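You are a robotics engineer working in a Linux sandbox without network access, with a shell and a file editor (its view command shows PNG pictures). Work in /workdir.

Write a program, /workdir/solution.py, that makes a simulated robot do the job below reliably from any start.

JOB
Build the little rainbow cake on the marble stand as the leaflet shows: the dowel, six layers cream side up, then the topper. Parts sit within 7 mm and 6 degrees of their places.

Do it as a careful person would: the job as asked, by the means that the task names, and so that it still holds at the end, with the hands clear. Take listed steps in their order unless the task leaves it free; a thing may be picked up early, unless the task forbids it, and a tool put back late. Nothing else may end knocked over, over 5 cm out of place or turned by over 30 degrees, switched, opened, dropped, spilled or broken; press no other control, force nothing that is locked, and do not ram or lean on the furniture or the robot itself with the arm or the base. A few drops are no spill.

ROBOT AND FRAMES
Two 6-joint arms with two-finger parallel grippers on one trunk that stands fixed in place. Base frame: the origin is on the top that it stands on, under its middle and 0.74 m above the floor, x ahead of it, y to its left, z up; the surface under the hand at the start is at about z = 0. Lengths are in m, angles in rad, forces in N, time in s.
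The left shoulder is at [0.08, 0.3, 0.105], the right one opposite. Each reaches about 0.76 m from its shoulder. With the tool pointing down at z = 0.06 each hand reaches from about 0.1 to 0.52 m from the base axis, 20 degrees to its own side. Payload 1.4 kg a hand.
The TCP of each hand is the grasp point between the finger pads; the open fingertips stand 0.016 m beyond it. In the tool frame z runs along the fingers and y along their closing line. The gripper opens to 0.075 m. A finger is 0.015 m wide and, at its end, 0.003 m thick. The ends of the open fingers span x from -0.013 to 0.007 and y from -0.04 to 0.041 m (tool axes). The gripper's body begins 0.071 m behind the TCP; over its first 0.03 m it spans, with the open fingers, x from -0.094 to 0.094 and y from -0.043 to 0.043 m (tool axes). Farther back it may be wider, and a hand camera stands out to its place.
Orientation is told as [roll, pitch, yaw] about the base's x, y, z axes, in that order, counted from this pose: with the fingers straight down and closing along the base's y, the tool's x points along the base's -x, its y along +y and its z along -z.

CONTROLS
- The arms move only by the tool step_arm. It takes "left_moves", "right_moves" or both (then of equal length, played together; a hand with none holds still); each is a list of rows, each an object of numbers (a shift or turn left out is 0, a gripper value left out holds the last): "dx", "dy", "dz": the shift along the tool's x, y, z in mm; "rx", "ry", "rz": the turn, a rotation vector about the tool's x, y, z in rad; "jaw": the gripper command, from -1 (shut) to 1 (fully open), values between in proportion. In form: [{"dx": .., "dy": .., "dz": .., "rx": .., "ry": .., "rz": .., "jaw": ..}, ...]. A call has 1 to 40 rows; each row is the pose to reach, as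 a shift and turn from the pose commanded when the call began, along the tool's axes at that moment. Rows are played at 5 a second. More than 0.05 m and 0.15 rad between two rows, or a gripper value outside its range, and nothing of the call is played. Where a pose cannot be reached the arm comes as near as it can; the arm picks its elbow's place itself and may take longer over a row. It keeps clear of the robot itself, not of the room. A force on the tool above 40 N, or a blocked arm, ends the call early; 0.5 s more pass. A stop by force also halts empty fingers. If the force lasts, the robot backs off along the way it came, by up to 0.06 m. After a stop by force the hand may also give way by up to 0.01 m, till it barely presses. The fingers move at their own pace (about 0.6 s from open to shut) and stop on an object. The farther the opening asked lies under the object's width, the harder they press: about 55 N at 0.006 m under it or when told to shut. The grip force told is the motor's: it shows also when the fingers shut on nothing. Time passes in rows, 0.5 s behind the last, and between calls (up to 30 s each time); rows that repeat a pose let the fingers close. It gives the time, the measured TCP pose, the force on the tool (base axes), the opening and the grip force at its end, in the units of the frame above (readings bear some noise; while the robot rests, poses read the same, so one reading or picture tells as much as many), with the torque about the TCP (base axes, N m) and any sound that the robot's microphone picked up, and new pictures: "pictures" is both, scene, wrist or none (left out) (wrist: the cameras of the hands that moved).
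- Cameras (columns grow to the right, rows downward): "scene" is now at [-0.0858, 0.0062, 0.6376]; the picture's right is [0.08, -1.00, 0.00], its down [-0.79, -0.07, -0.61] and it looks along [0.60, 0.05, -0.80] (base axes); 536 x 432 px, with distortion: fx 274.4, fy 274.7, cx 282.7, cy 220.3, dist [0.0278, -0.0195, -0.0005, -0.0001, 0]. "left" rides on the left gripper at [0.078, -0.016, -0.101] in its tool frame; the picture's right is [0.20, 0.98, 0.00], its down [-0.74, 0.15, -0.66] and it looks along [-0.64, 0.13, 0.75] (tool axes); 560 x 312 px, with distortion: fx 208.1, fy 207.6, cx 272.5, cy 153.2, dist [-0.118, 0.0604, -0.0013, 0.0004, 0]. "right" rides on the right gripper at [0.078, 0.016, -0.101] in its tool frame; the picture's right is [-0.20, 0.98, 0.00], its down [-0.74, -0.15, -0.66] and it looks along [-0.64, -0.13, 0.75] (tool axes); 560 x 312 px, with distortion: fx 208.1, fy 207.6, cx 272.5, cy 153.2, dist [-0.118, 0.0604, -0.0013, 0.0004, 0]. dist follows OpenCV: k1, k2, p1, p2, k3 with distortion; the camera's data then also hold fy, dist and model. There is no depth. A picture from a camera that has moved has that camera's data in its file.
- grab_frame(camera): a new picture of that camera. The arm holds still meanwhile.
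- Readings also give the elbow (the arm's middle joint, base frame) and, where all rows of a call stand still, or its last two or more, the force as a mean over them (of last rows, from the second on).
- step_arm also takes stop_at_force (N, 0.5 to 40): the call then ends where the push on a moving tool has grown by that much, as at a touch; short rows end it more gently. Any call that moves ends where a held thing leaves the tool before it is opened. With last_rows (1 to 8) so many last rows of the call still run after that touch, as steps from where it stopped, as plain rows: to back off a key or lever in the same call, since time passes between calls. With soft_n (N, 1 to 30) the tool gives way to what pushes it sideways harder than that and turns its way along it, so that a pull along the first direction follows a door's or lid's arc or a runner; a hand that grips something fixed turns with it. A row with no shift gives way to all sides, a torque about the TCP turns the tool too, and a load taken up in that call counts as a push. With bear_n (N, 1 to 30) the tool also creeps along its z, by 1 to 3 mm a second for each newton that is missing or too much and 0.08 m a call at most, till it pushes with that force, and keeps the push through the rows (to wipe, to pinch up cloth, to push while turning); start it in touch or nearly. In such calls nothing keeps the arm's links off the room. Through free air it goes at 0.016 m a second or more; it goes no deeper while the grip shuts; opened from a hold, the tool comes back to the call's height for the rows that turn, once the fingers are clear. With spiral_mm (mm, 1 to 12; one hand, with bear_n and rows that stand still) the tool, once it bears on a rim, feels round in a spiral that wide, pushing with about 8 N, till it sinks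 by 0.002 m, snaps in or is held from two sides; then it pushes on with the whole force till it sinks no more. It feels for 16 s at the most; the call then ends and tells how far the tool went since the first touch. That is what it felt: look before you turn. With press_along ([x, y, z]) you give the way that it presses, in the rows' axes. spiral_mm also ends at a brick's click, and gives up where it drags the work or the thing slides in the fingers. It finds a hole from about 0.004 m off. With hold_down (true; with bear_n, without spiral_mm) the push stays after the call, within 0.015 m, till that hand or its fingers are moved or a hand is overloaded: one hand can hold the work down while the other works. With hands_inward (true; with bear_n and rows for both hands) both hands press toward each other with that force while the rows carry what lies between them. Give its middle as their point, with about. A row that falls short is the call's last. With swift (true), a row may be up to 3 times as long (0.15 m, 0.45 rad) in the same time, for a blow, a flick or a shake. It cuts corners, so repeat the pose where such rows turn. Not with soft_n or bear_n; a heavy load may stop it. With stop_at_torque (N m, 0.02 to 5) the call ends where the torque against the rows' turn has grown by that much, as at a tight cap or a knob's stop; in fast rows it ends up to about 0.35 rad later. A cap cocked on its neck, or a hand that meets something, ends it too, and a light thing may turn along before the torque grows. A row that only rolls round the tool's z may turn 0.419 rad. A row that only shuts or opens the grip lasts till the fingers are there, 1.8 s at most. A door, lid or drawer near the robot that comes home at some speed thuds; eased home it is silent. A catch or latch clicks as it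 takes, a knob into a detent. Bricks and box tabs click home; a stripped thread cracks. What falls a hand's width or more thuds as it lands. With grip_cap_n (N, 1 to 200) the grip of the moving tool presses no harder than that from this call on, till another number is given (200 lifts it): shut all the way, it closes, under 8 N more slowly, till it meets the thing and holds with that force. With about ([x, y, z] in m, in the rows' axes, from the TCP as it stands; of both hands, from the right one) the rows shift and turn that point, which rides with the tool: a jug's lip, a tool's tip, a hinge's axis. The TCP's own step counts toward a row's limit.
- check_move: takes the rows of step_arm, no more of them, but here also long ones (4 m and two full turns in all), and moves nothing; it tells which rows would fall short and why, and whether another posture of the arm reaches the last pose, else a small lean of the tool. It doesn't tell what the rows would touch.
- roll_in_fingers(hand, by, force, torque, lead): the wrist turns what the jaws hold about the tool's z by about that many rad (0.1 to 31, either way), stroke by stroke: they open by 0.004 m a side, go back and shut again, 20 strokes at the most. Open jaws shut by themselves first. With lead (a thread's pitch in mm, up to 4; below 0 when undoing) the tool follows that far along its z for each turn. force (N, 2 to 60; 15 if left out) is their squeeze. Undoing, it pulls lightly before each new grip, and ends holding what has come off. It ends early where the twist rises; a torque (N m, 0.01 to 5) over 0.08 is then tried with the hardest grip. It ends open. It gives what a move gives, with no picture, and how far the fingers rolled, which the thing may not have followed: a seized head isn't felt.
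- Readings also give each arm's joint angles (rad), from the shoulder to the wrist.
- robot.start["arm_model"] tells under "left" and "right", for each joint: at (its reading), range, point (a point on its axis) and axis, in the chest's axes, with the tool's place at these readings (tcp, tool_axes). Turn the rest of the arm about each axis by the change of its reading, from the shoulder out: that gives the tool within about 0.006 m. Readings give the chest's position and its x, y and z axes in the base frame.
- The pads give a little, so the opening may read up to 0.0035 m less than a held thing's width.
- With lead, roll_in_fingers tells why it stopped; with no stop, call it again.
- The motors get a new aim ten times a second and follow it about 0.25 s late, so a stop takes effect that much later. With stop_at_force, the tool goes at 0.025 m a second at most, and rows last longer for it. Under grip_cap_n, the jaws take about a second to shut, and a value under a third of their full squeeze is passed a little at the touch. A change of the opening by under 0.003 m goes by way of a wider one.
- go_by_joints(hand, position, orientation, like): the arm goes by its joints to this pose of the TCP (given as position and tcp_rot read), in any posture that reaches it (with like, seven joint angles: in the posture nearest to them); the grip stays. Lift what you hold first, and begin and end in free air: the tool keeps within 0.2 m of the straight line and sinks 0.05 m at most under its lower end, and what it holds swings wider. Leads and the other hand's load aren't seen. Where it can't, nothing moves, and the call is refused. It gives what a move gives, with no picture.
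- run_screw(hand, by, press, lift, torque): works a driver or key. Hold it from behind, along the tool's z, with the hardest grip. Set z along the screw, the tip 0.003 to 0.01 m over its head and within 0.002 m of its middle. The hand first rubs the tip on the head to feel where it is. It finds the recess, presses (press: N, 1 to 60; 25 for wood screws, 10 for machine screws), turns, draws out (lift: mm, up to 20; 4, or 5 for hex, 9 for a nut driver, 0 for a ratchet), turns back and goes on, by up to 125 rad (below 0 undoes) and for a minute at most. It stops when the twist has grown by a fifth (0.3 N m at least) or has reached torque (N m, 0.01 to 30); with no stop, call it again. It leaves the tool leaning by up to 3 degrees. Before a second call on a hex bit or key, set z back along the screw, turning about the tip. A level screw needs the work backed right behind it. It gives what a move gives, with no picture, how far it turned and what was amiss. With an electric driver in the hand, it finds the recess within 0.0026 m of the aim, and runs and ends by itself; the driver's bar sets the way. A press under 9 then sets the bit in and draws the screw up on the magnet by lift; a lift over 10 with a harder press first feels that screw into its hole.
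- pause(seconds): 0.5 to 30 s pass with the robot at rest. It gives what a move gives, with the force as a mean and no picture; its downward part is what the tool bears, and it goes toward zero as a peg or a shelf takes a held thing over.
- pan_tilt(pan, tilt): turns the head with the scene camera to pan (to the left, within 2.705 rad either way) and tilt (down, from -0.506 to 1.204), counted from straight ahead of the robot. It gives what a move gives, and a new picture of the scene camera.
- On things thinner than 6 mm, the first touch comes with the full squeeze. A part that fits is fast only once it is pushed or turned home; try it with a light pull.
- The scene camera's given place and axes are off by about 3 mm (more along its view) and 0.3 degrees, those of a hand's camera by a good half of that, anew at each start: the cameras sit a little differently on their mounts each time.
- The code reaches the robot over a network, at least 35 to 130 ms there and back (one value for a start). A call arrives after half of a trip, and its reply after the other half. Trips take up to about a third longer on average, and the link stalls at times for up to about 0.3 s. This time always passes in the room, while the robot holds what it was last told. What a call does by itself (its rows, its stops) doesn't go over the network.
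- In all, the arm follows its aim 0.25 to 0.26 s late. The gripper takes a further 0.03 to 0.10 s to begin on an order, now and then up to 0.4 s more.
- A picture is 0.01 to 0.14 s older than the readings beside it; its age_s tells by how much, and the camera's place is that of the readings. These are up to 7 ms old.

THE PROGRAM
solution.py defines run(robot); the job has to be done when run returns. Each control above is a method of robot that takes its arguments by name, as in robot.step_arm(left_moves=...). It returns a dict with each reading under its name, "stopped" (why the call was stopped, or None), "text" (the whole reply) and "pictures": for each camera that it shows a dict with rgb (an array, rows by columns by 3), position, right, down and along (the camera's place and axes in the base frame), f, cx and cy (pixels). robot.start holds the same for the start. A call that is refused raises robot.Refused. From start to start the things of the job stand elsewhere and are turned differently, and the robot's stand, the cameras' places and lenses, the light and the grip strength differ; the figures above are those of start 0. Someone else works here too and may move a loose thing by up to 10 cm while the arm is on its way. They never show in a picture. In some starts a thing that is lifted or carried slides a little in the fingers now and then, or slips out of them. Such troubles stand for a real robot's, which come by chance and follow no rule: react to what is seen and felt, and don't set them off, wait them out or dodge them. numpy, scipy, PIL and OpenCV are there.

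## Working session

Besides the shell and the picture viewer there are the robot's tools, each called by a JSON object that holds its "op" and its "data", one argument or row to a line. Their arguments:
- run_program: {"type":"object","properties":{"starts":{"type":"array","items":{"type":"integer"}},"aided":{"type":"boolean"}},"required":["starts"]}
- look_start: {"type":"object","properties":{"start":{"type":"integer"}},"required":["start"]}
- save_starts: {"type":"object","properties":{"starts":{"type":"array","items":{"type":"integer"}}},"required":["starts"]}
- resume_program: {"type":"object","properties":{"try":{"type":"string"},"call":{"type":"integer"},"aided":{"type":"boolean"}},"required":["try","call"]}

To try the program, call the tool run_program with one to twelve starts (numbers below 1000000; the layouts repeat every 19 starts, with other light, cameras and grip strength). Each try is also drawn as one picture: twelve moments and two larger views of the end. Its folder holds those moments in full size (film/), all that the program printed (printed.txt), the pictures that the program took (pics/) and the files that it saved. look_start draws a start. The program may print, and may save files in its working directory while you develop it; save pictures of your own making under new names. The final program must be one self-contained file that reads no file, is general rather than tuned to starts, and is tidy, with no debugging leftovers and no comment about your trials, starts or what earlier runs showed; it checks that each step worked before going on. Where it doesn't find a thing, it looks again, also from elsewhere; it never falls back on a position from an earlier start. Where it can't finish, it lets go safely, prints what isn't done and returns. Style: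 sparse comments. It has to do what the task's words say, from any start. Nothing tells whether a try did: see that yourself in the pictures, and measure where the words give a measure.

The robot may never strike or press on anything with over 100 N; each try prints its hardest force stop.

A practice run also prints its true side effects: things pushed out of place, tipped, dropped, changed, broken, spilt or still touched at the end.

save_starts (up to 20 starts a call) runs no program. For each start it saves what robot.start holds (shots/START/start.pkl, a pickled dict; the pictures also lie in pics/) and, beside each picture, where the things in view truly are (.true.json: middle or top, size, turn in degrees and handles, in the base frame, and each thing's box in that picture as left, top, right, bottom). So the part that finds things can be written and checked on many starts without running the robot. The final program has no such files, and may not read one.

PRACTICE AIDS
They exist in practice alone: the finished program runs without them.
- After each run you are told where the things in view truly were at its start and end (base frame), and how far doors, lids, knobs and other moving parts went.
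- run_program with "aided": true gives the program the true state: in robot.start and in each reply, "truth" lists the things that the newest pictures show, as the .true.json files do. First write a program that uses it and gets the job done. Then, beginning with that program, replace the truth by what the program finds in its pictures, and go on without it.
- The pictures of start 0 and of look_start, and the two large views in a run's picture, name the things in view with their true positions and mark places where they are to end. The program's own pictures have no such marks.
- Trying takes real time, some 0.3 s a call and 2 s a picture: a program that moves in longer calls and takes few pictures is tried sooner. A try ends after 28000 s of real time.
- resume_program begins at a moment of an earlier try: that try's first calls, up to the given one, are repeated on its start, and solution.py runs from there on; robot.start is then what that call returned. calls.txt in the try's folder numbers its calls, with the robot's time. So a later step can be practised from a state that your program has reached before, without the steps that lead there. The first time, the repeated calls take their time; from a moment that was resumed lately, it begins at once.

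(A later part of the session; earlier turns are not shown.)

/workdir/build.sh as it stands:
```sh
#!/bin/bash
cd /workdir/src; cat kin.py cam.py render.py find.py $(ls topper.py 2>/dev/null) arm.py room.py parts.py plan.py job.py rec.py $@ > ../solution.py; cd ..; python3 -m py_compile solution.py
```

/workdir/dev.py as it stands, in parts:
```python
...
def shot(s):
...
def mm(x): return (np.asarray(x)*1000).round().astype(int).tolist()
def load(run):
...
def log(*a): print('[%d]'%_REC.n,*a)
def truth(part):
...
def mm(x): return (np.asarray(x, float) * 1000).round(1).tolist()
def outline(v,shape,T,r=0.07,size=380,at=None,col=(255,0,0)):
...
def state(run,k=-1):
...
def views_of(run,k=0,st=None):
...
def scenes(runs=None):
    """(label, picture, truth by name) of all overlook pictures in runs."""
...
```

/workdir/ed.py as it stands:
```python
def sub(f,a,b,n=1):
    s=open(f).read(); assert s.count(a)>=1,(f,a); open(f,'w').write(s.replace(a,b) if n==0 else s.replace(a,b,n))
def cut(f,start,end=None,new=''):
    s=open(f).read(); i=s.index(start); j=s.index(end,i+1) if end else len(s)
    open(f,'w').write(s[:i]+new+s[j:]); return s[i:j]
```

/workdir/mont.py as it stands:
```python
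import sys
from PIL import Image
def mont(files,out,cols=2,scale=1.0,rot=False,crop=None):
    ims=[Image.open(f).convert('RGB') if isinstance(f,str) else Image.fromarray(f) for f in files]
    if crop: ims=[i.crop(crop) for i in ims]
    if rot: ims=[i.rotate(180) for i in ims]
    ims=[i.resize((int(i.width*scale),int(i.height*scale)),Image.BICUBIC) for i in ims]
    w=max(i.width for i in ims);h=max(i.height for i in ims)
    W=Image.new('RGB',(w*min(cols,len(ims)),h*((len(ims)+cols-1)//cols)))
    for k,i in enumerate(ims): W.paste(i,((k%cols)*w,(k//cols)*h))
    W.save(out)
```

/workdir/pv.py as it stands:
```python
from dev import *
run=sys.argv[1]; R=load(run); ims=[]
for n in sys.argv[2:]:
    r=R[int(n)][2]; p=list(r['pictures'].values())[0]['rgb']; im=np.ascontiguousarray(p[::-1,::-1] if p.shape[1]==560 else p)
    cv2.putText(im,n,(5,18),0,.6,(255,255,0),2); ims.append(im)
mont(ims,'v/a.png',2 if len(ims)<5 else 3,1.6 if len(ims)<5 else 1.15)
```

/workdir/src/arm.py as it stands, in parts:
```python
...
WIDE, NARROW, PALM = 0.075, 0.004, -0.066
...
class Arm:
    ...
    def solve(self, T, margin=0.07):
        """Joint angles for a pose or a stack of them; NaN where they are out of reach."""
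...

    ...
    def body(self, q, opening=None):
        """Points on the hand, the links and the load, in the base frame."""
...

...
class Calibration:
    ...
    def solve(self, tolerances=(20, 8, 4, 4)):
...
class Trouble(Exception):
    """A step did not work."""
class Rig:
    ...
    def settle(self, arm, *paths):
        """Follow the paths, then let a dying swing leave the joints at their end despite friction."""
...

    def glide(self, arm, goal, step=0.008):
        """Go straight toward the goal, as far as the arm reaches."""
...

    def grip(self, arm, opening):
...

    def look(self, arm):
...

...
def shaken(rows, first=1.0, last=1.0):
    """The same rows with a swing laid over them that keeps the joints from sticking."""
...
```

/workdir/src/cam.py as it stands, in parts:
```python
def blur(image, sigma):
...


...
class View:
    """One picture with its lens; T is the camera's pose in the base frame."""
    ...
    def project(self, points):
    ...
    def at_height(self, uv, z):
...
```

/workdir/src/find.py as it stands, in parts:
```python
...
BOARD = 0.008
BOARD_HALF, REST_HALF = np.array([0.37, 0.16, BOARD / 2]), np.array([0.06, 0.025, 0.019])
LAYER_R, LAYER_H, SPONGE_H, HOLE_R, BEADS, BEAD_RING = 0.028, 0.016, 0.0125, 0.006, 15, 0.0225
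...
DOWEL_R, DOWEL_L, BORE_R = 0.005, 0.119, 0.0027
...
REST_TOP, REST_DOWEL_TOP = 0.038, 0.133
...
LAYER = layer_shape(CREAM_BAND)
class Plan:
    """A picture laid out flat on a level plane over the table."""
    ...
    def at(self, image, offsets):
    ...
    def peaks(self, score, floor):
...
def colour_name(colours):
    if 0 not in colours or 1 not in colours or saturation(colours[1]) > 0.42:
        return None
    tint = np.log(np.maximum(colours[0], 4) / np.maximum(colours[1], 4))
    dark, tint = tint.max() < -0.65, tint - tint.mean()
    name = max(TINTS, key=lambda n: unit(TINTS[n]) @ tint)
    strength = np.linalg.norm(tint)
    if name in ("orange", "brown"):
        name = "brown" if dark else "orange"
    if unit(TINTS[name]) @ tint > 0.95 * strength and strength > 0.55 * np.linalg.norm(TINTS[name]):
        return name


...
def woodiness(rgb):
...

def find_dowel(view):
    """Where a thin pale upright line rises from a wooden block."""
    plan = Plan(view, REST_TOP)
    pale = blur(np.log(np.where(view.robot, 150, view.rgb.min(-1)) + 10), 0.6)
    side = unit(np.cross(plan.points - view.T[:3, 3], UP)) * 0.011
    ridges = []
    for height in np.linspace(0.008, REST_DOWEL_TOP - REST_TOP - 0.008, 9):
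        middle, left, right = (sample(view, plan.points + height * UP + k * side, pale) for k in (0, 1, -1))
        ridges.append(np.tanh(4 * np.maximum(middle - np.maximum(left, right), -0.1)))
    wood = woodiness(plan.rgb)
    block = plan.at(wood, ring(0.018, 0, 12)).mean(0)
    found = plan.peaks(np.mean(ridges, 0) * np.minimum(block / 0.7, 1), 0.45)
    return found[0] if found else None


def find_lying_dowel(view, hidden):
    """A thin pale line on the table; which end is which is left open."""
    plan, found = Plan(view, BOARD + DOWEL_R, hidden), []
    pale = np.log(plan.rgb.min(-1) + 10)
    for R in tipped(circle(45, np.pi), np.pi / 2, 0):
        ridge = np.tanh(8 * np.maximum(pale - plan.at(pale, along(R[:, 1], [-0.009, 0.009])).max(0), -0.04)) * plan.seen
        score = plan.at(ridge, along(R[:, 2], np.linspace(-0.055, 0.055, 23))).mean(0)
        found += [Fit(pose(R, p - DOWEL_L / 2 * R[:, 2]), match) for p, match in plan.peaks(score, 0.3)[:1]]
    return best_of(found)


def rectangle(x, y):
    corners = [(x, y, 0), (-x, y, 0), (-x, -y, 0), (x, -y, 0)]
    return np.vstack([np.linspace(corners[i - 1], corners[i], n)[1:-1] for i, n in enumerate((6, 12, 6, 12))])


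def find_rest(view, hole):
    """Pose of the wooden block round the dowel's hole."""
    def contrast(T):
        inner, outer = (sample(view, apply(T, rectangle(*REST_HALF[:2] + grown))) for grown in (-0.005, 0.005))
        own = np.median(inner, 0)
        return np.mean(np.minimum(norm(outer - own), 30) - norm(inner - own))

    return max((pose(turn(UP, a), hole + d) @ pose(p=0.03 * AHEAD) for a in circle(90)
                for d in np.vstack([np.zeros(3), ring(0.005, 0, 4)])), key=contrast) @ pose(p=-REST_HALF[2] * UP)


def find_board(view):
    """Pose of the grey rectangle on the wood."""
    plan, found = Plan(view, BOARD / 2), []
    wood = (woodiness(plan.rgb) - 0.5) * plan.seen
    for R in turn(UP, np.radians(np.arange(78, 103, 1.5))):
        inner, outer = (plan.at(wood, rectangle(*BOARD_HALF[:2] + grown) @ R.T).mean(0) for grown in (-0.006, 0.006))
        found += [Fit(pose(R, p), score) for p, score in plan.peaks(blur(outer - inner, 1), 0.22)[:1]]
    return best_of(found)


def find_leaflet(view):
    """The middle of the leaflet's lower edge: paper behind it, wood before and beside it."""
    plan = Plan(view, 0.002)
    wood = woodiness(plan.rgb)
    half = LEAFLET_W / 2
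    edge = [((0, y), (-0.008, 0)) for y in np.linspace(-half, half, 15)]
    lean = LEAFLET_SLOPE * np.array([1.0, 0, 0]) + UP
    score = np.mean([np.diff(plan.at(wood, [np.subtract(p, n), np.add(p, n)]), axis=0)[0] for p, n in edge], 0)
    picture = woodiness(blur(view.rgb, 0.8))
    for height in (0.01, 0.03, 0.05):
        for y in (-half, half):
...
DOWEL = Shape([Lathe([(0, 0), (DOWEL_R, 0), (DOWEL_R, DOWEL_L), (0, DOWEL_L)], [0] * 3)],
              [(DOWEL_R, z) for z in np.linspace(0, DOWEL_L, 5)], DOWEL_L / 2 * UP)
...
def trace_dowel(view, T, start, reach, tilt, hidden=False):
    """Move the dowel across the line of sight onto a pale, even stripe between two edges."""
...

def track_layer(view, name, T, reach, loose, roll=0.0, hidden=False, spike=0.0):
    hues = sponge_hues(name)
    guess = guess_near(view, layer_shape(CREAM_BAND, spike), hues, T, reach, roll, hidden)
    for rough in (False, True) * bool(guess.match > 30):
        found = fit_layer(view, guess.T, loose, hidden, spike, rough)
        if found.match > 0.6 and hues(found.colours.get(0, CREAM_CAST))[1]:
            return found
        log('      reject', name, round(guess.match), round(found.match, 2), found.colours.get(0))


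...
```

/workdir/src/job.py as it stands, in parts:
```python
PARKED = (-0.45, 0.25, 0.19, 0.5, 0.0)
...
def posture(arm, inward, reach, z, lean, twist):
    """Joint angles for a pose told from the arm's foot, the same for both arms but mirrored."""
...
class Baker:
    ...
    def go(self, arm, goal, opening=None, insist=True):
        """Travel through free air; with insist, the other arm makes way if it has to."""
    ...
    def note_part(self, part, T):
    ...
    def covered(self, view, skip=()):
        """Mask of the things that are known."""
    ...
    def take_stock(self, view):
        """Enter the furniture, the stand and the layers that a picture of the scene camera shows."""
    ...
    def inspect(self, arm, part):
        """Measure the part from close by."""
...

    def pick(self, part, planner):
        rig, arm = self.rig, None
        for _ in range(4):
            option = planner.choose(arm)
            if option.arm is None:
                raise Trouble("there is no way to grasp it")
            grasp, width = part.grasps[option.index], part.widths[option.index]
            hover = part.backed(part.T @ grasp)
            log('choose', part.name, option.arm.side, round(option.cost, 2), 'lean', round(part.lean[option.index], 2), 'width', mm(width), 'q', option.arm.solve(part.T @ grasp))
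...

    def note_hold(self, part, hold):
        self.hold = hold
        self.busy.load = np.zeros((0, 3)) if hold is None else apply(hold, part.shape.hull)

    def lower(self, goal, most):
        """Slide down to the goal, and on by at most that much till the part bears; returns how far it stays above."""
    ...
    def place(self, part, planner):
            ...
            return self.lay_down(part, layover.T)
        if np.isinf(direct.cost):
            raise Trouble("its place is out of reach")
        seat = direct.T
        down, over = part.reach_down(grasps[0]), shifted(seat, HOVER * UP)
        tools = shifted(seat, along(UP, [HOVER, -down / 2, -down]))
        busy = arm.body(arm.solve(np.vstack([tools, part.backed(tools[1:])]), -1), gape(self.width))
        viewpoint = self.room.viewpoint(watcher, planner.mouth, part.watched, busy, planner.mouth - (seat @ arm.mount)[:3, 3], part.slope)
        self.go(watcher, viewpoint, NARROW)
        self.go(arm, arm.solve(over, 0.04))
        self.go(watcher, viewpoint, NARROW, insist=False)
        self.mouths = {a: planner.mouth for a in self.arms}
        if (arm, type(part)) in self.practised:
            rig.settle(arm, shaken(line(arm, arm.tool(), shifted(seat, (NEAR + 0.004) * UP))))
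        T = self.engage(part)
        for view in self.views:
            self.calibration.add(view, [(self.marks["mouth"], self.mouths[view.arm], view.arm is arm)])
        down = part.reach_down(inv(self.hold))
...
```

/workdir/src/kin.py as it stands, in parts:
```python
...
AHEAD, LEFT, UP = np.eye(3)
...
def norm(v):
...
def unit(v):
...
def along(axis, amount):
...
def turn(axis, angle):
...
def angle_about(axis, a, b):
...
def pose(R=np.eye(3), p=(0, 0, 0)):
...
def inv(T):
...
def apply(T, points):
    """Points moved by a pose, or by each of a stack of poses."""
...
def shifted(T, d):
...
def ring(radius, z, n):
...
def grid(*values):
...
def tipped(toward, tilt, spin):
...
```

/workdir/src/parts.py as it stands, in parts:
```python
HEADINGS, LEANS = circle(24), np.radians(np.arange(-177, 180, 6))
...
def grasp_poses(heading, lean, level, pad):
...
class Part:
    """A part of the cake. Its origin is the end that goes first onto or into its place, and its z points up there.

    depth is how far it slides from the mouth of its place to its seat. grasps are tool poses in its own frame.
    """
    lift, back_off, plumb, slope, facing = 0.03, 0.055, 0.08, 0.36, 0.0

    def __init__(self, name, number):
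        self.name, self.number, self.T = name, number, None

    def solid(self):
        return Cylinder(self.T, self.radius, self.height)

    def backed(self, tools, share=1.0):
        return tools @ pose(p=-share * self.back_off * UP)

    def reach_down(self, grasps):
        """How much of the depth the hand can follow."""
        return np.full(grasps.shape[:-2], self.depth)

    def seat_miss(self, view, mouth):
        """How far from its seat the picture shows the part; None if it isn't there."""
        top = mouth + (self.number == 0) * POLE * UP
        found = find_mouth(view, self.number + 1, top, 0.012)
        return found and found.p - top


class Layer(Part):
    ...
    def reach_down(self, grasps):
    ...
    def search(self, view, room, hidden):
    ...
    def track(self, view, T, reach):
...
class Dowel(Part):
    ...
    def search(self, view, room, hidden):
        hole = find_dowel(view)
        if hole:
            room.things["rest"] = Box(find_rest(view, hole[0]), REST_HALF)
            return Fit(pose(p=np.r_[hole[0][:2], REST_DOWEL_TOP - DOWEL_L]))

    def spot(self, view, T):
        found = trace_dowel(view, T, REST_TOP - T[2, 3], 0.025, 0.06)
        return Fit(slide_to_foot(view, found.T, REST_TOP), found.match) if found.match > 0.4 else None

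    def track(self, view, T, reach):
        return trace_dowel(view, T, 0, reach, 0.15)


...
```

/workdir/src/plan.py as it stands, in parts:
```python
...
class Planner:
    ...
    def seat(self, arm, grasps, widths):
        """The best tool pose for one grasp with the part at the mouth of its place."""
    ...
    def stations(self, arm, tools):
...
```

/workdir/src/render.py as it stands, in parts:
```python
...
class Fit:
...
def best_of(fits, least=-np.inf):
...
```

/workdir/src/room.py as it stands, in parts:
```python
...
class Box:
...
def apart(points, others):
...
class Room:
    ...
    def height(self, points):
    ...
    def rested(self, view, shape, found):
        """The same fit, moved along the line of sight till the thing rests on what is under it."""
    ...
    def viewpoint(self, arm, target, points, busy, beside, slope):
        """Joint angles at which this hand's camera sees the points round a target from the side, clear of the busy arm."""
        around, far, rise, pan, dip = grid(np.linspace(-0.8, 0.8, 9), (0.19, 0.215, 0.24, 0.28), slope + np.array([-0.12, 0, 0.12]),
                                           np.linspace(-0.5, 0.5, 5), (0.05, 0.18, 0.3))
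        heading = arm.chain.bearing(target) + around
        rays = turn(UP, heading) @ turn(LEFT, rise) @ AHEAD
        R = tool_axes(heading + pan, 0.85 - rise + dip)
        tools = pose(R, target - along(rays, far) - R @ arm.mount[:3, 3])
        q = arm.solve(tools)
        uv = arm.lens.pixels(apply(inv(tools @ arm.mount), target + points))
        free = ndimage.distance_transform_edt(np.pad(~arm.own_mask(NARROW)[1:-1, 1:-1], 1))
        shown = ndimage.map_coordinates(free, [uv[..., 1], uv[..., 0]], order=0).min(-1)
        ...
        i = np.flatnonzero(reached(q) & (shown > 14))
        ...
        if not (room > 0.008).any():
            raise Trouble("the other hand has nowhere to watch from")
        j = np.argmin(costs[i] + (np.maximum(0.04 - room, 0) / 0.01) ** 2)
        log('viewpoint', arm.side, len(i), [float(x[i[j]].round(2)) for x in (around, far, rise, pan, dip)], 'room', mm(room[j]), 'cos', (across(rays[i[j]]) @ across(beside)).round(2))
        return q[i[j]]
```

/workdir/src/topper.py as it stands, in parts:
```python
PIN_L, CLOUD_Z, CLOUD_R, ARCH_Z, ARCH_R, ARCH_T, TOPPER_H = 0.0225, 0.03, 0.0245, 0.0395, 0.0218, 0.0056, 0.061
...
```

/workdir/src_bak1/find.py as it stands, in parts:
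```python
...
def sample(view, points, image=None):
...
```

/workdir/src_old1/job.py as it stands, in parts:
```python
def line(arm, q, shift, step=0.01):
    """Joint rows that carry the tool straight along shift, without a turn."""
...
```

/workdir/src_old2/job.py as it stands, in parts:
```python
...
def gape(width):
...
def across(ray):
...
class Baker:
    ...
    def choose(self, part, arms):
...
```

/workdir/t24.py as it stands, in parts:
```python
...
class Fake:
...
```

```bash
cd /workdir && ls -la --time-style=+%H:%M src solution.py && grep -n "widths\|gape(" src/*.py | grep -v exp_ | cut -c1-170
```

```text
-rw-r--r-- 1 agent agent 101382 19:09 solution.py

src:
total 140
drwxr-xr-x  2 agent agent  4096 18:32 .
drwxr-xr-x 13 agent agent  4096 19:09 ..
-rw-r--r--  1 agent agent 14809 18:32 arm.py
-rw-r--r--  1 agent agent  3447 18:16 cam.py
-rw-r--r--  1 agent agent  1620 13:41 exp_base.py
-rw-r--r--  1 agent agent  2205 18:51 exp_drop.py
-rw-r--r--  1 agent agent 16521 18:32 find.py
-rw-r--r--  1 agent agent 21112 18:32 job.py
-rw-r--r--  1 agent agent  5133 18:32 kin.py
-rw-r--r--  1 agent agent  6182 18:51 parts.py
-rw-r--r--  1 agent agent  7120 18:51 plan.py
-rw-r--r--  1 agent agent  2949 17:39 rec.py
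-rw-r--r--  1 agent agent 13515 18:32 render.py
-rw-r--r--  1 agent agent  5655 18:32 room.py
-rw-r--r--  1 agent agent  4939 18:32 topper.py
src/job.py:168:            grasp, width = part.grasps[option.index], part.widths[option.index]
src/job.py:177:            self.go(arm, arm.solve(hover, 0.04), gape(width))
src/job.py:181:        if abs(arm.opening - gape(width)) > 0.004:
src/job.py:182:            rig.grip(arm, gape(width))
src/job.py:225:        self.rig.grip(arm, gape(self.width))
src/job.py:309:        grasps, widths = inv(self.hold)[None], np.array([self.width])
src/job.py:310:        direct = planner.seat(arm, grasps, widths)
src/job.py:311:        layover = planner.layover(arm, grasps, widths, np.zeros(1)) if direct.cost > EASY else Option()
src/job.py:320:        busy = arm.body(arm.solve(np.vstack([tools, part.backed(tools[1:])]), -1), gape(self.width))
src/parts.py:45:    widths, costs = np.full(len(lean), 2 * LAYER_R), 3 * np.minimum((lean - 0.66) ** 2, 1)
src/parts.py:80:    widths = np.full(len(lean), 2 * DOWEL_R)
src/parts.py:102:    heading, lean, level, widths = np.hstack([grid([0, np.pi], LEANS[(LEANS > -0.8) & (LEANS < 1.6)], [0.055], [ARCH_T]),
src/parts.py:105:    costs = np.minimum((lean - 0.62) ** 2, 1) + (widths > ARCH_T) * 0.3
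src/plan.py:11:def gape(width):
src/plan.py:31:            costs = self.seat_costs(arm, part.grasps[some], part.widths[some])[:, family.ravel()]
src/plan.py:34:    def clear_costs(self, arm, q, widths, skip=()):
src/plan.py:36:        body = arm.body(q, gape(widths))[..., :len(MARGINS), :]
src/plan.py:44:    def seat_costs(self, arm, grasps, widths):
src/plan.py:50:        costs[i] += 0.2 * self.clear_costs(arm, q[:, i[0], i[1]], widths[i[1]], ("dowel", "cake"))
src/plan.py:53:    def seat(self, arm, grasps, widths):
src/plan.py:56:        costs = self.seat_costs(arm, grasps, widths) + self.part.facing * np.cos(yaws) ** 2
src/plan.py:69:    def best_grasp(self, arm, T, grasps, widths, further):
src/plan.py:76:                total = costs[i] + self.clear_costs(arm, self.stations(arm, tools[i]), widths[i])
src/plan.py:88:    def layover(self, arm, grasps, widths, so_far, twice=True):
src/plan.py:102:                    option = self.best_grasp(arm, poses[k], grasps, widths, so_far + REGRASP)
src/plan.py:110:        best = min(self.best_grasp(arm, T, part.grasps, part.widths, onward + bias(arm)) for arm, onward in self.onward.items())
src/plan.py:114:            costs = costs[i] + self.clear_costs(arm, self.stations(arm, tools[i]), part.widths[i])
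src/plan.py:118:                option = self.layover(arm, part.grasps[i[some]], part.widths[i[some]], costs[some], layovers > 1)
```

```bash
cd /workdir && cp -r src src_bak2 && cat > e1.py <<'E'
from ed import *
f='src/find.py'
sub(f,'''def track_layer(''','''def laid_level(view, T, z):
    """Move both ends of the dowel along their lines of sight to that height."""
    foot, top = view.at_height(view.project(apply(T, along(UP, [0, DOWEL_L]))), z)
    R = tipped(angle_about(UP, AHEAD, top - foot), np.pi / 2, 0)
    return pose(R, (foot + top - DOWEL_L * R[:, 2]) / 2)


def bore_darkness(view, T):
    """How much darker than its rim the middle of the dowel's upper end is."""
    steps = np.linspace(-0.002, 0.002, 9)
    places = grid(steps, steps, DOWEL_L + np.arange(-0.025, 0.025, 0.001)).T
    rim, hole = (np.log(sample(view, apply(T, places[:, None] + ring(r, 0, 12))).mean(-1) + 10) for r in (0.0039, 0.0007))
    return (np.sort(rim)[:, :4].mean(-1) - hole.mean(-1)).max()


def track_layer(''')
f='src/parts.py'
sub(f,'''    depth is how far it slides from the mouth of its place to its seat. grasps are tool poses in its own frame.
''','''    depth is how far it slides from the mouth of its place to its seat. grasps are tool poses in its own frame,
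    each with the width that the fingers have to clear and the grip that they then shut on.
''')
sub(f,'''    def solid(self):''','''    def lies(self):
        return abs(self.T[2, 2]) < 0.5

    def solid(self):''')
sub(f,'''    widths, costs = np.full(len(lean), 2 * LAYER_R), 3 * np.minimum((lean - 0.66) ** 2, 1)
''','''    widths = grips = np.full(len(lean), 2 * LAYER_R)
    costs = 3 * np.minimum((lean - 0.66) ** 2, 1)
''')
sub(f,'''    widths = np.full(len(lean), 2 * DOWEL_R)''','''    widths = grips = np.full(len(lean), 2 * DOWEL_R)''')
sub(f,'''REST_DOWEL_TOP - DOWEL_L]))

    def spot(self, view, T):
''','''REST_DOWEL_TOP - DOWEL_L]))
        found = self.T is not None and find_lying_dowel(view, hidden)
        return found and room.rested(view, DOWEL, found)

    def spot(self, view, T):
        if self.lies():
            found = trace_dowel(view, T, 0, 0.025, 0.25)
            return Fit(laid_level(view, found.T, T[2, 3]), found.match) if found.match > 0.25 else None
''')
cut(f,'''    heading, lean, level, widths = np.hstack(''','''    def reach_down(self, grasps):
        tips''','''    by_arch = grid([0, np.pi], LEANS[(LEANS > -0.8) & (LEANS < 1.6)], [0.055], [ARCH_T], [2 * CLOUD_R, ARCH_T])
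    by_cloud = grid(HEADINGS, LEANS, [0.0275], [2 * CLOUD_R], [2 * CLOUD_R])
    heading, lean, level, grips, widths = np.hstack([by_arch, by_cloud])
    grasps = grasp_poses(heading, lean, level, 0.008)
    costs = np.minimum((lean - 0.62) ** 2, 1) + 0.3 * (grips > ARCH_T) + 0.5 * (widths == ARCH_T)

''')
f='src/job.py'
cut(f,'''    def pick(self, part, planner):''','''    def note_hold(''','''    def tell_ends(self, dowel):
        """Look along a fallen dowel to learn which end has the bore."""
        middle, axis = apply(dowel.T, dowel.middle), dowel.T[:3, 2]
        for arm in sorted(self.arms, key=lambda arm: -abs(unit(middle - arm.chain.foot) @ axis)):
            other = self.rig.other(arm)
            q = self.room.viewpoint(arm, middle, along(axis, [-0.07, 0.07]), other.body(other.q), across(axis), 0.6)
            if q is None:
                continue
            self.go(arm, q, NARROW)
            view = self.rig.look(arm)
            found = dowel.spot(view, dowel.T)
            facing = found and unit(view.T[:3, 3] - middle) @ found.axis
            if found and abs(facing) > 0.3:
                flip = pose(turn(AHEAD, np.pi), DOWEL_L * UP)
                T = found.T if facing > 0 else found.T @ flip
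                log('ends', arm.side, round(facing, 2), round(found.match, 2), round(bore_darkness(view, T), 2))
                return self.note_part(dowel, T if bore_darkness(view, T) > 0.12 else T @ flip)
        raise Trouble("its ends are not to be seen")

    def approach(self, part, planner):
        """Hover where the best grasp begins and measure the part from there; returns that grasp's index."""
        arm = None
        for _ in range(4):
            option = planner.choose(arm)
            if option.arm is None:
                raise Trouble("there is no way to grasp it")
            tool, opening = part.T @ part.grasps[option.index], gape(part.widths[option.index])
            change = part.backed(tool) - option.arm.tool()
            log('choose', part.name, option.arm.side, round(option.cost, 2), 'lean', round(part.lean[option.index], 2), 'width', mm([opening, part.grips[option.index]]), 'q', option.arm.solve(tool))
            if option.arm is arm and norm(change[:3, 3]) < 0.03 and np.abs(change).max() < 0.3:
                if abs(arm.opening - opening) > 0.004:
                    self.rig.grip(arm, opening)
                return option.index
            self.busy, other = arm, _ = option.arm, self.rig.other(option.arm)
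            if apart(other.body(other.q), arm.body(planner.stations(arm, tool), WIDE)) < 0.05:
                self.go(other, posture(other, *PARKED), insist=False)
            self.go(arm, arm.solve(part.backed(tool), 0.04), opening)
            self.inspect(arm, part)
        raise Trouble("it does not stay in one place")

    def pick(self, part, planner):
        index = self.approach(part, planner)
        rig, arm, grasp, width = self.rig, self.busy, part.grasps[index], part.grips[index]
        rows = line(arm, arm.tool(), part.backed(part.T @ grasp, 0.7))
        for tolerance in (0.0033, 0.0037, 0.005):
            rig.settle(arm, shaken(np.vstack([rows, line(arm, arm.tool(rows[-1]), part.T @ grasp)])))
            view = rig.look(arm)
            found = part.spot(view, part.T) if part.number == 0 else part.track(view, part.T, 0.008)
            moved = found and apply(found.T, part.middle) - apply(part.T, part.middle)
            if not found or norm(moved) > 0.014 or norm(found.axis - part.T[:3, 2]) > 0.35:
                log('at grasp', found and (mm(moved), mm(found.axis), round(found.match, 2)), truth(part))
                raise Trouble("it is not between the fingers")
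            part.T = shifted(part.T, moved)
            off, rows = (inv(arm.tool()) @ part.T @ grasp)[:3, 3], [arm.q]
            log('at grasp', mm(found.p), mm(found.axis), round(found.match, 2), 'off', mm(off), 'lag', mm(arm.aim - arm.q), truth(part))
            if np.abs(off * [1.1, 0.8, 1]).max() < tolerance:
                break
        else:
            raise Trouble("the fingers do not get round it")
        if part.number == 0 and part.lies():
            self.lower(arm.tool(), 0.008)
        hold = shifted(inv(arm.tool()) @ part.T, -off[1] * LEFT)
        rig.grip(arm, 0)
        log('opening', mm(arm.opening), truth(part))
        if abs(arm.opening + 0.0013 - width) > 0.002 + 0.07 * width:
            raise Trouble("the fingers missed it")
        self.width = arm.opening
        self.note_hold(part, hold)
        self.room.things.pop(part.name, None)
        self.marks.pop(part.name, None)
        rig.glide(arm, shifted(arm.tool(), part.lift * UP), 0.006)

''')
sub(f,'''            self.busy, other = arm, _ = option.arm, self.rig.other(option.arm)
''','''            arm = self.busy = option.arm
            other = self.rig.other(arm)
''')
sub(f,'''        self.go(watcher, viewpoint, NARROW)
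''','''        if viewpoint is None:
            raise Trouble("the other hand has nowhere to watch from")
        self.go(watcher, viewpoint, NARROW)
''')
sub('src/room.py','''            raise Trouble("the other hand has nowhere to watch from")
''','''            return None
''')
E
python3 e1.py && ./build.sh && cat > t41.py <<'E'
from dev import *
ims=[]
for run,sc,ns in [('019_start19',34,(36,38,41,43)),('019_start24',36,(38,40,43,45,51))]:
    b,V=views_of(run,-1); R=load(run); d=b.parts[0]
    v=View(R[sc][2]['pictures']['scene']); b.take_stock(v)
    print(run, b.search(d,v) and (mm(apply(d.T,d.middle)),np.degrees(np.arctan2(d.T[1,2],d.T[0,2])).round()))
    y=b.parts[4]; t=time.time(); f=b.search(y,v); print('yellow',f and (mm(apply(f.T,y.middle)),mm(f.axis),f.match),time.time()-t)
    for n in ns:
        v=V[n]; f=d.spot(v,d.T)
        if not f: print(n,'none',trace_dowel(v,d.T,0,.025,.25).match); continue
        facing=unit(v.T[:3,3]-apply(d.T,d.middle))@f.axis; flip=pose(turn(AHEAD,np.pi),DOWEL_L*UP); T=f.T if facing>0 else f.T@flip
        print(n,round(f.match,2),mm(apply(f.T,d.middle)),np.degrees(np.arctan2(f.T[1,2],f.T[0,2])).round(),'facing',round(facing,2),'dark',round(bore_darkness(v,T),2))
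        ims.append(outline(v,DOWEL,f.T,.075,300))
    for n in [k for k in V if k>45]:
        f=y.spot(V[n],y.T); print(n,f and (mm(apply(f.T,y.middle)),mm(f.axis),f.match)); 
        if f: ims.append(outline(V[n],LAYER,f.T,.05,300))
mont(ims,'v/a.png',4,1)
E
python3 t41.py
```

```text
[0] stock ([335.0, 57.5, 4.0], np.float32(0.52)) (array([0.5175, 0.3125, 0.002 ]), np.float32(1.4001973)) ([290.0, 42.5, 42.0], np.float32(0.94))
[0] new place of yellow [374.2, -399.7, 0.1]
[0] search dowel ([92.5, -117.5, 14.0], [0.0, 0.0, 1000.0]) 
019_start19 ([92.5, -117.5, 73.5], np.float64(-90.0))
[0] search yellow ([372.9, -398.9, 1.3], [-1.2, -47.5, 998.9]) 
yellow ([372.9, -399.3, 9.3], [-1.2, -47.5, 998.9], np.float32(0.8766269)) 1.1175475120544434
36 none 0.0
38 none 0.0
41 none 3.2774653e-38
43 none 0.0
[0]    guesses [(556, [0.0, 0.0, 1000.0]), (556, [0.0, -0.0, 1000.0]), (288, [-0.0, 0.0, -1000.0])]
46 ([380.6, -398.5, 8.3], [9.4, -1.3, 1000.0], np.float32(0.86355245))
[0] stock ([325.0, -35.0, 4.0], np.float32(0.59)) (array([0.51 , 0.16 , 0.002]), np.float32(1.9112339)) ([322.5, -37.5, 42.0], np.float32(0.92))
[0] search dowel ([256.4, -101.3, 47.0], [615.7, 788.0, 0.0]) 
019_start24 ([293.0, -54.4, 47.0], np.float64(52.0))
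[0]    guesses [(398, [-500.0, 866.0, 0.0]), (213, [500.0, -866.0, 0.0]), (179, [-286.8, 496.7, -819.2])]
[0] search yellow ([241.6, -188.2, 35.7], [-485.3, 874.1, 20.5]) 
yellow ([237.7, -181.3, 35.9], [-485.3, 874.1, 20.5], np.float32(0.86030203)) 1.3866758346557617
38 0.86 [298.0, -62.9, 47.0] 53.0 facing 0.44 dark 0.0
40 0.82 [302.6, -60.3, 47.0] 53.0 facing -0.15 dark -0.0
43 1.0 [291.9, -52.5, 47.0] 51.0 facing -0.74 dark 0.71
45 0.87 [294.1, -54.2, 47.0] 50.0 facing -0.65 dark 0.58
51 0.69 [293.0, -58.5, 47.0] 52.0 facing -0.87 dark 1.04
[0]    guesses [(515, [-485.3, 874.1, 20.5]), (486, [-500.0, 866.0, 0.0]), (293, [0.0, 573.6, 819.2])]
48 ([232.9, -185.9, 46.0], [-427.5, 903.8, -20.0], np.float32(0.8085716))
[0]    guesses [(801, [-500.0, 866.0, 0.0]), (796, [-485.3, 874.1, 20.5]), (770, [573.6, 0.0, -819.2])]
51 ([236.3, -178.9, 34.1], [-477.2, 878.2, 32.7], np.float32(0.797142))
```

```bash
cd /workdir && cat > t42.py <<'E'
from dev import *
items=[(f's{s}',shot(s)[0]['pictures']['scene'],shot(s)[1]) for s in range(19)]+scenes()
keep=Plan.peaks
def pk(s,score,floor): globals()['P']=keep(s,score,0.2); return keep(s,score,floor)
Plan.peaks=pk
out=[]
for lab,p,T in items:
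    if 'cake dowel' not in T: continue
    v=View(p); c=np.array(T['cake dowel']['centre']); find_dowel(v)
    out.append(f"{lab} {[(round(float(s),2),'ok' if norm((q-c)[:2])<.015 else [int(x) for x in q[:2]*1000]) for q,s in P[:2]]}")
print('\n'.join(out))
E
python3 t42.py; python3 pv.py 019_start19 34
```

```text
s0 [(0.96, 'ok'), (0.53, [97, -117])]
s1 [(0.97, 'ok'), (0.63, [132, -47])]
s2 [(0.98, 'ok'), (0.35, [332, 624])]
s3 [(0.97, [415, -207]), (0.26, [537, -77])]
s4 [(0.9, 'ok'), (0.37, [160, -220])]
s5 [(0.94, 'ok'), (0.77, [115, -97])]
s6 [(0.85, 'ok'), (0.54, [160, 479])]
s7 [(0.97, 'ok'), (0.51, [157, 479])]
s8 [(0.92, 'ok'), (0.36, [150, -42])]
s9 [(0.78, 'ok'), (0.52, [120, -212])]
s10 [(0.97, 'ok')]
s11 [(0.97, 'ok'), (0.41, [305, 602])]
s12 [(0.74, 'ok'), (0.33, [310, 594])]
s13 [(0.94, 'ok'), (0.37, [310, 602])]
s14 [(0.86, [427, -192]), (0.64, [110, -217])]
s15 [(0.95, 'ok'), (0.6, [132, -112])]
s16 [(0.48, [177, 249]), (0.41, [160, 284])]
s17 [(0.94, 'ok'), (0.56, [132, 14])]
s18 [(0.94, 'ok'), (0.6, [122, -85])]
008_start11:9 [(0.94, 'ok'), (0.33, [455, -265])]
008_start16:9 [(0.91, 'ok'), (0.51, [325, 654])]
008_start2:9 [(0.95, 'ok'), (0.27, [162, 44])]
009_start4:3 [(0.91, 'ok'), (0.37, [170, 337])]
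009_start8:3 [(0.91, 'ok'), (0.83, [482, -210])]
010_start4:3 [(0.91, 'ok'), (0.37, [170, 337])]
010_start8:3 [(0.89, 'ok'), (0.8, [482, -210])]
011_start4:3 [(0.92, 'ok'), (0.37, [160, -220])]
011_start8:3 [(0.91, 'ok'), (0.85, [482, -210])]
012_start8:3 [(0.9, 'ok'), (0.86, [482, -210])]
013_start8:3 [(0.93, 'ok'), (0.92, [482, -210])]
013_start8:52 [(0.44, [150, -42]), (0.44, [187, 357])]
013_start8:77 [(0.44, [187, 357]), (0.44, [150, -42])]
016_start21:3 [(0.93, 'ok'), (0.37, [335, 622])]
016_start21:30 [(0.82, [350, -465]), (0.38, [330, 614])]
016_start23:3 [(0.94, 'ok'), (0.36, [157, -222])]
016_start23:79 [(0.72, [340, -467]), (0.36, [157, -222])]
017_start21:3 [(0.95, 'ok'), (0.37, [335, 622])]
017_start21:190 [(0.39, [330, 614]), (0.34, [182, 384])]
017_start21:200 [(0.43, [182, 382]), (0.37, [337, 624])]
017_start23:3 [(0.93, 'ok'), (0.36, [165, 339])]
017_start23:100 [(0.4, [182, 354]), (0.35, [157, -222])]
017_start23:101 [(0.39, [182, 354]), (0.35, [157, -222])]
018_start19:3 [(0.96, 'ok'), (0.54, [92, -117])]
018_start24:3 [(0.92, 'ok'), (0.91, [107, -95])]
019_start19:3 [(0.96, 'ok'), (0.57, [92, -117])]
019_start19:34 [(0.57, [92, -117]), (0.54, [112, -87])]
019_start24:3 [(0.92, 'ok'), (0.91, [107, -95])]
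019_start24:36 [(0.42, [165, 329]), (0.34, [150, 374])]
```

View /workdir/v/a.png

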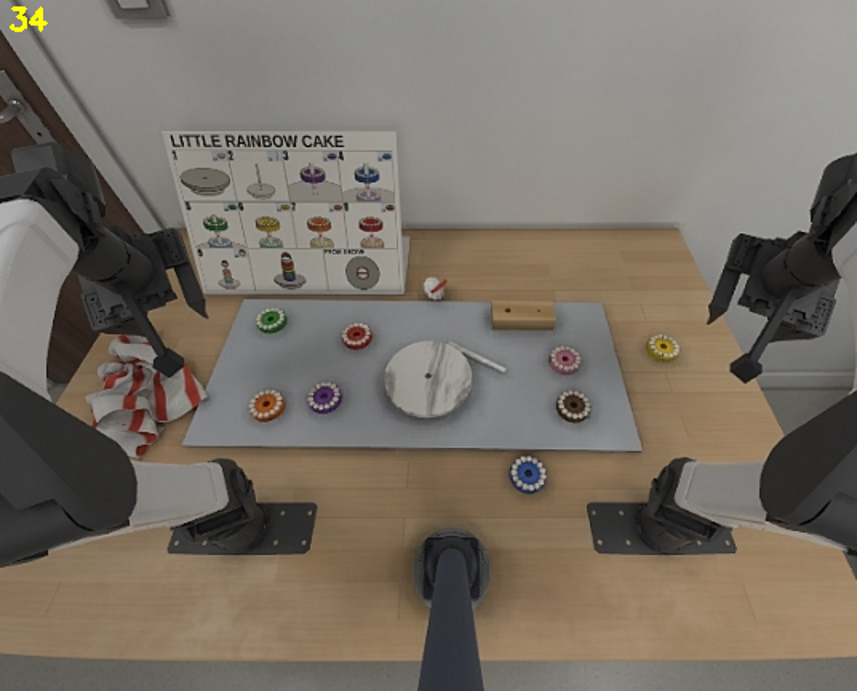

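```bash
cd /workdir && cat > e2.py <<'E'
from ed import *
f='src/find.py'
rect=cut(f,'def rectangle(x, y):','def find_board(view):','')
cut(f,'def find_dowel(view):','def find_lying_dowel(','''def rectangle(x, y):
    corners = [(x, y, 0), (-x, y, 0), (-x, -y, 0), (x, -y, 0)]
    return np.vstack([np.linspace(corners[i - 1], corners[i], n)[1:-1] for i, n in enumerate((6, 12, 6, 12))])


def fit_rest(view, hole):
    """The wooden block round the dowel's hole: even inside and unlike what is round it."""
    def contrast(T):
        inner, outer = (sample(view, apply(T, rectangle(*REST_HALF[:2] + grown))) for grown in (-0.005, 0.005))
        own = np.median(inner, 0)
        return Fit(T @ pose(p=-REST_HALF[2] * UP), np.mean(np.minimum(norm(outer - own), 30) - np.minimum(norm(inner - own), 45)) / 30)

    return best_of(contrast(pose(turn(UP, a), hole + d) @ pose(p=0.03 * AHEAD))
                   for a in circle(90) for d in np.vstack([np.zeros(3), ring(0.005, 0, 4)]))


def find_standing_dowel(view, hidden):
    """Where a thin pale upright line rises from a wooden block, and that block."""
    plan = Plan(view, REST_TOP, hidden)
    pale, free = blur(np.log(np.where(view.robot, 150, view.rgb.min(-1)) + 10), 0.6), 1.0 - hidden
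    side = across(plan.points - view.T[:3, 3]) * 0.011
    ridges = []
    for up in along(UP, np.linspace(0.008, REST_DOWEL_TOP - REST_TOP - 0.008, 9)):
        middle, left, right = (sample(view, plan.points + up + k * side, pale) for k in (0, 1, -1))
        ridges.append(np.tanh(4 * np.maximum(middle - np.maximum(left, right), -0.1)) * sample(view, plan.points + up, free))
    block = plan.at(woodiness(plan.rgb), ring(0.018, 0, 12)).mean(0)
    holes = plan.peaks(np.mean(ridges, 0) * np.minimum(block / 0.7, 1), 0.45)[:4]
    found = [(score + rest.match, hole, rest) for hole, score in holes for rest in [fit_rest(view, hole)]]
    log('dowels', [(round(float(s - r.match), 2), round(float(r.match), 2), mm(h[:2])) for s, h, r in found])
    score, hole, rest = max(found, key=lambda item: item[0], default=(0, None, None))
    if score > 0.9:
        return Fit(pose(p=np.r_[hole[:2], REST_DOWEL_TOP - DOWEL_L])), rest
    return None, None


''')
cut('src/parts.py','        hole = find_dowel(view)','        found = self.T is not None and','''        found, rest = find_standing_dowel(view, hidden)
        if found:
            room.things["rest"] = Box(rest.T, REST_HALF)
            return found
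''')
E
python3 e2.py; cat > t42.py <<'E'
from dev import *
import dev
from t24 import Fake
items=[(f's{s}',shot(s)[0]['pictures']['scene'],shot(s)[1]) for s in range(19)]+scenes()
d0=shot(0)[0]; L=[]
dev.log=lambda *a: L.append(a) if a[0]=='dowels' else None
for lab,p,T in items[int(sys.argv[1])::2]:
    if 'cake dowel' not in T: continue
    b=Baker(Fake(d0)); v=View(p); c=np.array(T['cake dowel']['centre'])
    if not b.take_stock(v): print(lab,'no stock'); continue
    f=b.search(b.parts[0],v)
    print(lab,f and round(1000*norm((f.p-c)[:2])),L[-1][1],flush=True)
E
python3 t42.py 0 > o0.txt & python3 t42.py 1 > o1.txt; wait; cat o0.txt o1.txt | sed 's/\.[05]\([],]\)/\1/g'
```

```text
s0 9 [(0.96, 0.44, [452, -115])]
s2 17 [(0.76, 0.22, [435, -145])]
s4 4 [(0.9, 0.4, [447, -197])]
s6 15 [(0.85, 0.53, [465, -95])]
s8 11 [(0.88, 0.42, [442, -197])]
s10 4 [(0.97, 0.48, [447, -147])]
s12 10 [(0.74, 0.47, [407, -207])]
s14 16 [(0.86, 0.48, [427, -192])]
s16 False []
s18 10 [(0.94, 0.3, [460, -205])]
008_start16:9 9 [(0.91, 0.46, [460, -302]), (0.51, 0, [325, 655])]
009_start4:3 9 [(0.91, 0.42, [460, -202])]
010_start4:3 9 [(0.91, 0.42, [460, -202])]
011_start4:3 9 [(0.92, 0.42, [460, -202])]
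012_start8:3 11 [(0.85, 0.33, [442, -197])]
013_start8:52 False []
016_start21:3 9 [(0.72, 0.24, [442, -152])]
016_start23:3 12 [(0.94, 0.52, [462, -202])]
017_start21:3 7 [(0.76, 0.27, [445, -152])]
017_start21:200 False []
017_start23:100 False []
018_start19:3 2 [(0.96, 0.44, [445, -107])]
019_start19:3 2 [(0.96, 0.45, [445, -107])]
019_start24:3 3 [(0.92, 0.43, [430, -207])]
s1 2 [(0.97, 0.39, [452, -100])]
s3 16 [(0.97, 0.52, [415, -207])]
s5 7 [(0.94, 0.44, [437, -210])]
s7 5 [(0.97, 0, [452, -115])]
s9 3 [(0.78, 0.34, [442, -240])]
s11 4 [(0.97, 0.55, [402, -212])]
s13 5 [(0.91, 0.49, [402, -205])]
s15 5 [(0.95, 0.24, [452, -195])]
s17 4 [(0.94, 0.42, [445, -210])]
008_start11:9 4 [(0.94, 0.55, [402, -212])]
008_start2:9 False [(0.7, 0.17, [435, -145])]
009_start8:3 11 [(0.86, 0.33, [442, -197])]
010_start8:3 11 [(0.83, 0.33, [442, -197])]
011_start8:3 11 [(0.87, 0.32, [442, -197])]
013_start8:3 11 [(0.89, 0.33, [442, -197])]
013_start8:77 False []
016_start21:30 77 [(0.71, 0.19, [347, -462])]
016_start23:79 78 [(0.65, 0.26, [340, -467])]
017_start21:190 False []
017_start23:3 12 [(0.93, 0.54, [462, -202])]
017_start23:101 False []
018_start24:3 3 [(0.92, 0.43, [430, -207])]
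019_start19:34 False []
019_start24:36 False []
```

```bash
cd /workdir && cat > e3.py <<'E'
from ed import *
f='src/find.py'
cut(f,'def fit_rest(view, hole):','def find_standing_dowel','''def find_rest(view, hole):
    """Pose of the wooden block round the dowel's hole."""
    def contrast(T):
        inner, outer = (sample(view, apply(T, rectangle(*REST_HALF[:2] + grown))) for grown in (-0.005, 0.005))
        own = np.median(inner, 0)
        return np.mean(np.minimum(norm(outer - own), 30) - np.minimum(norm(inner - own), 45))

    return max((pose(turn(UP, a), hole + d) @ pose(p=0.03 * AHEAD) for a in circle(90)
                for d in np.vstack([np.zeros(3), ring(0.005, 0, 4)])), key=contrast) @ pose(p=-REST_HALF[2] * UP)


''')
sub(f,'from a wooden block, and that block."""','from a wooden block."""')
cut(f,'    holes = plan.peaks(np.mean(ridges','def find_lying_dowel','''    found = plan.peaks(np.mean(ridges, 0) * np.minimum(block / 0.7, 1), 0.55)
    return found and Fit(pose(p=found[0][0] + (REST_DOWEL_TOP - REST_TOP - DOWEL_L) * UP), found[0][1])


''')
cut('src/parts.py','        found, rest = find_standing_dowel','        found = self.T is not None and','''        found = find_standing_dowel(view, hidden)
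        if found:
            room.things["rest"] = Box(find_rest(view, np.r_[found.p[:2], REST_TOP]), REST_HALF)
            return found
''')
E
python3 e3.py; ./build.sh; cat > t42.py <<'E'
from dev import *
import dev
from t24 import Fake
items=[(f's{s}',shot(s)[0]['pictures']['scene'],shot(s)[1]) for s in range(19)]+scenes(['008','016_start21','019'])
d0=shot(0)[0]
dev.log=lambda *a: None
for lab,p,T in items[int(sys.argv[1])::2]:
    b=Baker(Fake(d0)); v=View(p); c=np.array(T['cake dowel']['centre'])
    if not b.take_stock(v): print(lab,'no stock'); continue
    f=b.search(b.parts[0],v); r=b.room.things.get('rest')
    print(lab,f and (round(1000*norm((apply(f.T,DOWEL.middle)-c)[:2])),round(float(f.match),2)),r and 'dowel rest' in T and round(1000*norm((r.hull.mean(0)-T['dowel rest']['centre'])[:2])),end=' | ',flush=True)
E
python3 t42.py 0 > o0.txt & python3 t42.py 1 > o1.txt; wait; cat o0.txt o1.txt; echo; python3 t41.py | head -11
```

```text
s0 (9, 0.96) 6 | s2 (17, 0.76) 13 | s4 (4, 0.9) 10 | s6 (15, 0.85) 9 | s8 (11, 0.88) 16 | s10 (4, 0.97) 5 | s12 (10, 0.74) 7 | s14 (16, 0.86) 18 | s16 False None | s18 (10, 0.94) 12 | 008_start16:9 (9, 0.91) 8 | 016_start21:3 (9, 0.72) 3 | 019_start19:3 (2, 0.96) 2 | 019_start24:3 (3, 0.92) 3 | s1 (2, 0.97) 5 | s3 (16, 0.97) 13 | s5 (7, 0.94) 4 | s7 (5, 0.97) 1 | s9 (3, 0.78) 4 | s11 (4, 0.97) 3 | s13 (5, 0.91) 0 | s15 (5, 0.95) 13 | s17 (4, 0.94) 4 | 008_start11:9 (4, 0.94) 3 | 008_start2:9 (17, 0.7) 11 | 016_start21:30 (77, 0.71) 318 | 019_start19:34 False None | 019_start24:36 False None | 
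[0] stock ([335.0, 57.5, 4.0], np.float32(0.52)) (array([0.5175, 0.3125, 0.002 ]), np.float32(1.4001973)) ([290.0, 42.5, 42.0], np.float32(0.94))
[0] new place of yellow [374.2, -399.7, 0.1]
[0] search dowel ([741.0, -34.1, 5.0], [34.9, 999.4, 0.0]) 
019_start19 ([743.0, 25.3, 5.0], np.float64(88.0))
[0] search yellow ([372.9, -398.9, 1.3], [-1.2, -47.5, 998.9]) 
yellow ([372.9, -399.3, 9.3], [-1.2, -47.5, 998.9], np.float32(0.8766269)) 1.004401445388794
36 none -0.097757526
38 none -0.15011011
41 none 0.0
43 0.48 [748.6, 25.4, 5.0] 92.0 facing -0.07 dark -0.0
[0]    guesses [(556, [0.0, 0.0, 1000.0]), (556, [0.0, -0.0, 1000.0]), (288, [-0.0, 0.0, -1000.0])]
```

```bash
cd /workdir && python3 - <<'E'
from ed import *
f='src/find.py'
sub(f,'''    pale = np.log(plan.rgb.min(-1) + 10)
    for R in tipped(circle(45''','''    pale, near = np.log(plan.rgb.min(-1) + 10), plan.seen & (np.abs(plan.points - [0.31, 0, 0]) < [0.25, 0.55, 1]).all(-1)
    for R in tipped(circle(45''')
sub(f,'''.max(0), -0.04)) * plan.seen''','''.max(0), -0.04)) * near''')
E
python3 t41.py | head -11
```

```text
[0] stock ([335.0, 57.5, 4.0], np.float32(0.52)) (array([0.5175, 0.3125, 0.002 ]), np.float32(1.4001973)) ([290.0, 42.5, 42.0], np.float32(0.94))
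[0] new place of yellow [374.2, -399.7, 0.1]
[0] search dowel ([442.9, -209.5, 13.0], [34.9, 999.4, 0.0]) 
019_start19 ([445.0, -150.0, 13.0], np.float64(88.0))
[0] search yellow ([372.9, -398.9, 1.3], [-1.2, -47.5, 998.9]) 
yellow ([372.9, -399.3, 9.3], [-1.2, -47.5, 998.9], np.float32(0.8766269)) 1.1102745532989502
36 0.3 [427.9, -130.1, 13.0] 89.0 facing 0.85 dark 0.01
38 0.51 [467.5, -163.4, 13.0] 96.0 facing 0.56 dark -0.03
41 1.03 [348.1, 14.0, 13.0] -63.0 facing -0.09 dark 0.03
43 0.6 [401.7, -132.7, 13.0] 87.0 facing 0.35 dark 0.0
[0]    guesses [(556, [0.0, 0.0, 1000.0]), (556, [0.0, -0.0, 1000.0]), (288, [-0.0, 0.0, -1000.0])]
```

```bash
cd /workdir && cat > t43.py <<'E'
from dev import *
import dev
dev.log=lambda *a: None
ims=[]
for run,sc in [('019_start19',34),('019_start24',36)]:
    b=state(run); R=load(run); d=b.parts[0]
    v=View(R[sc][2]['pictures']['scene']); b.take_stock(v); hid=b.covered(v,['dowel','stand','rest'])
    plan=Plan(v,BOARD+DOWEL_R,hid); im=np.clip(plan.rgb*(0.5+0.5*plan.seen[...,None]),0,255).astype(np.uint8)[::-1,::-1]; ims.append(np.ascontiguousarray(im))
    print(list(b.room.things))
mont(ims,'v/a.png',1,2)
E
python3 t43.py
```

```text
['trunk', 'trunk foot', 'leaflet', 'stand', 'orange', 'red', 'blue', 'green', 'purple', 'brown', 'pink', 'cloth', 'rest', 'topper', 'yellow']
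['trunk', 'trunk foot', 'leaflet', 'stand', 'orange', 'red', 'blue', 'purple', 'green', 'brown', 'pink', 'cloth', 'rest', 'topper', 'yellow']
```

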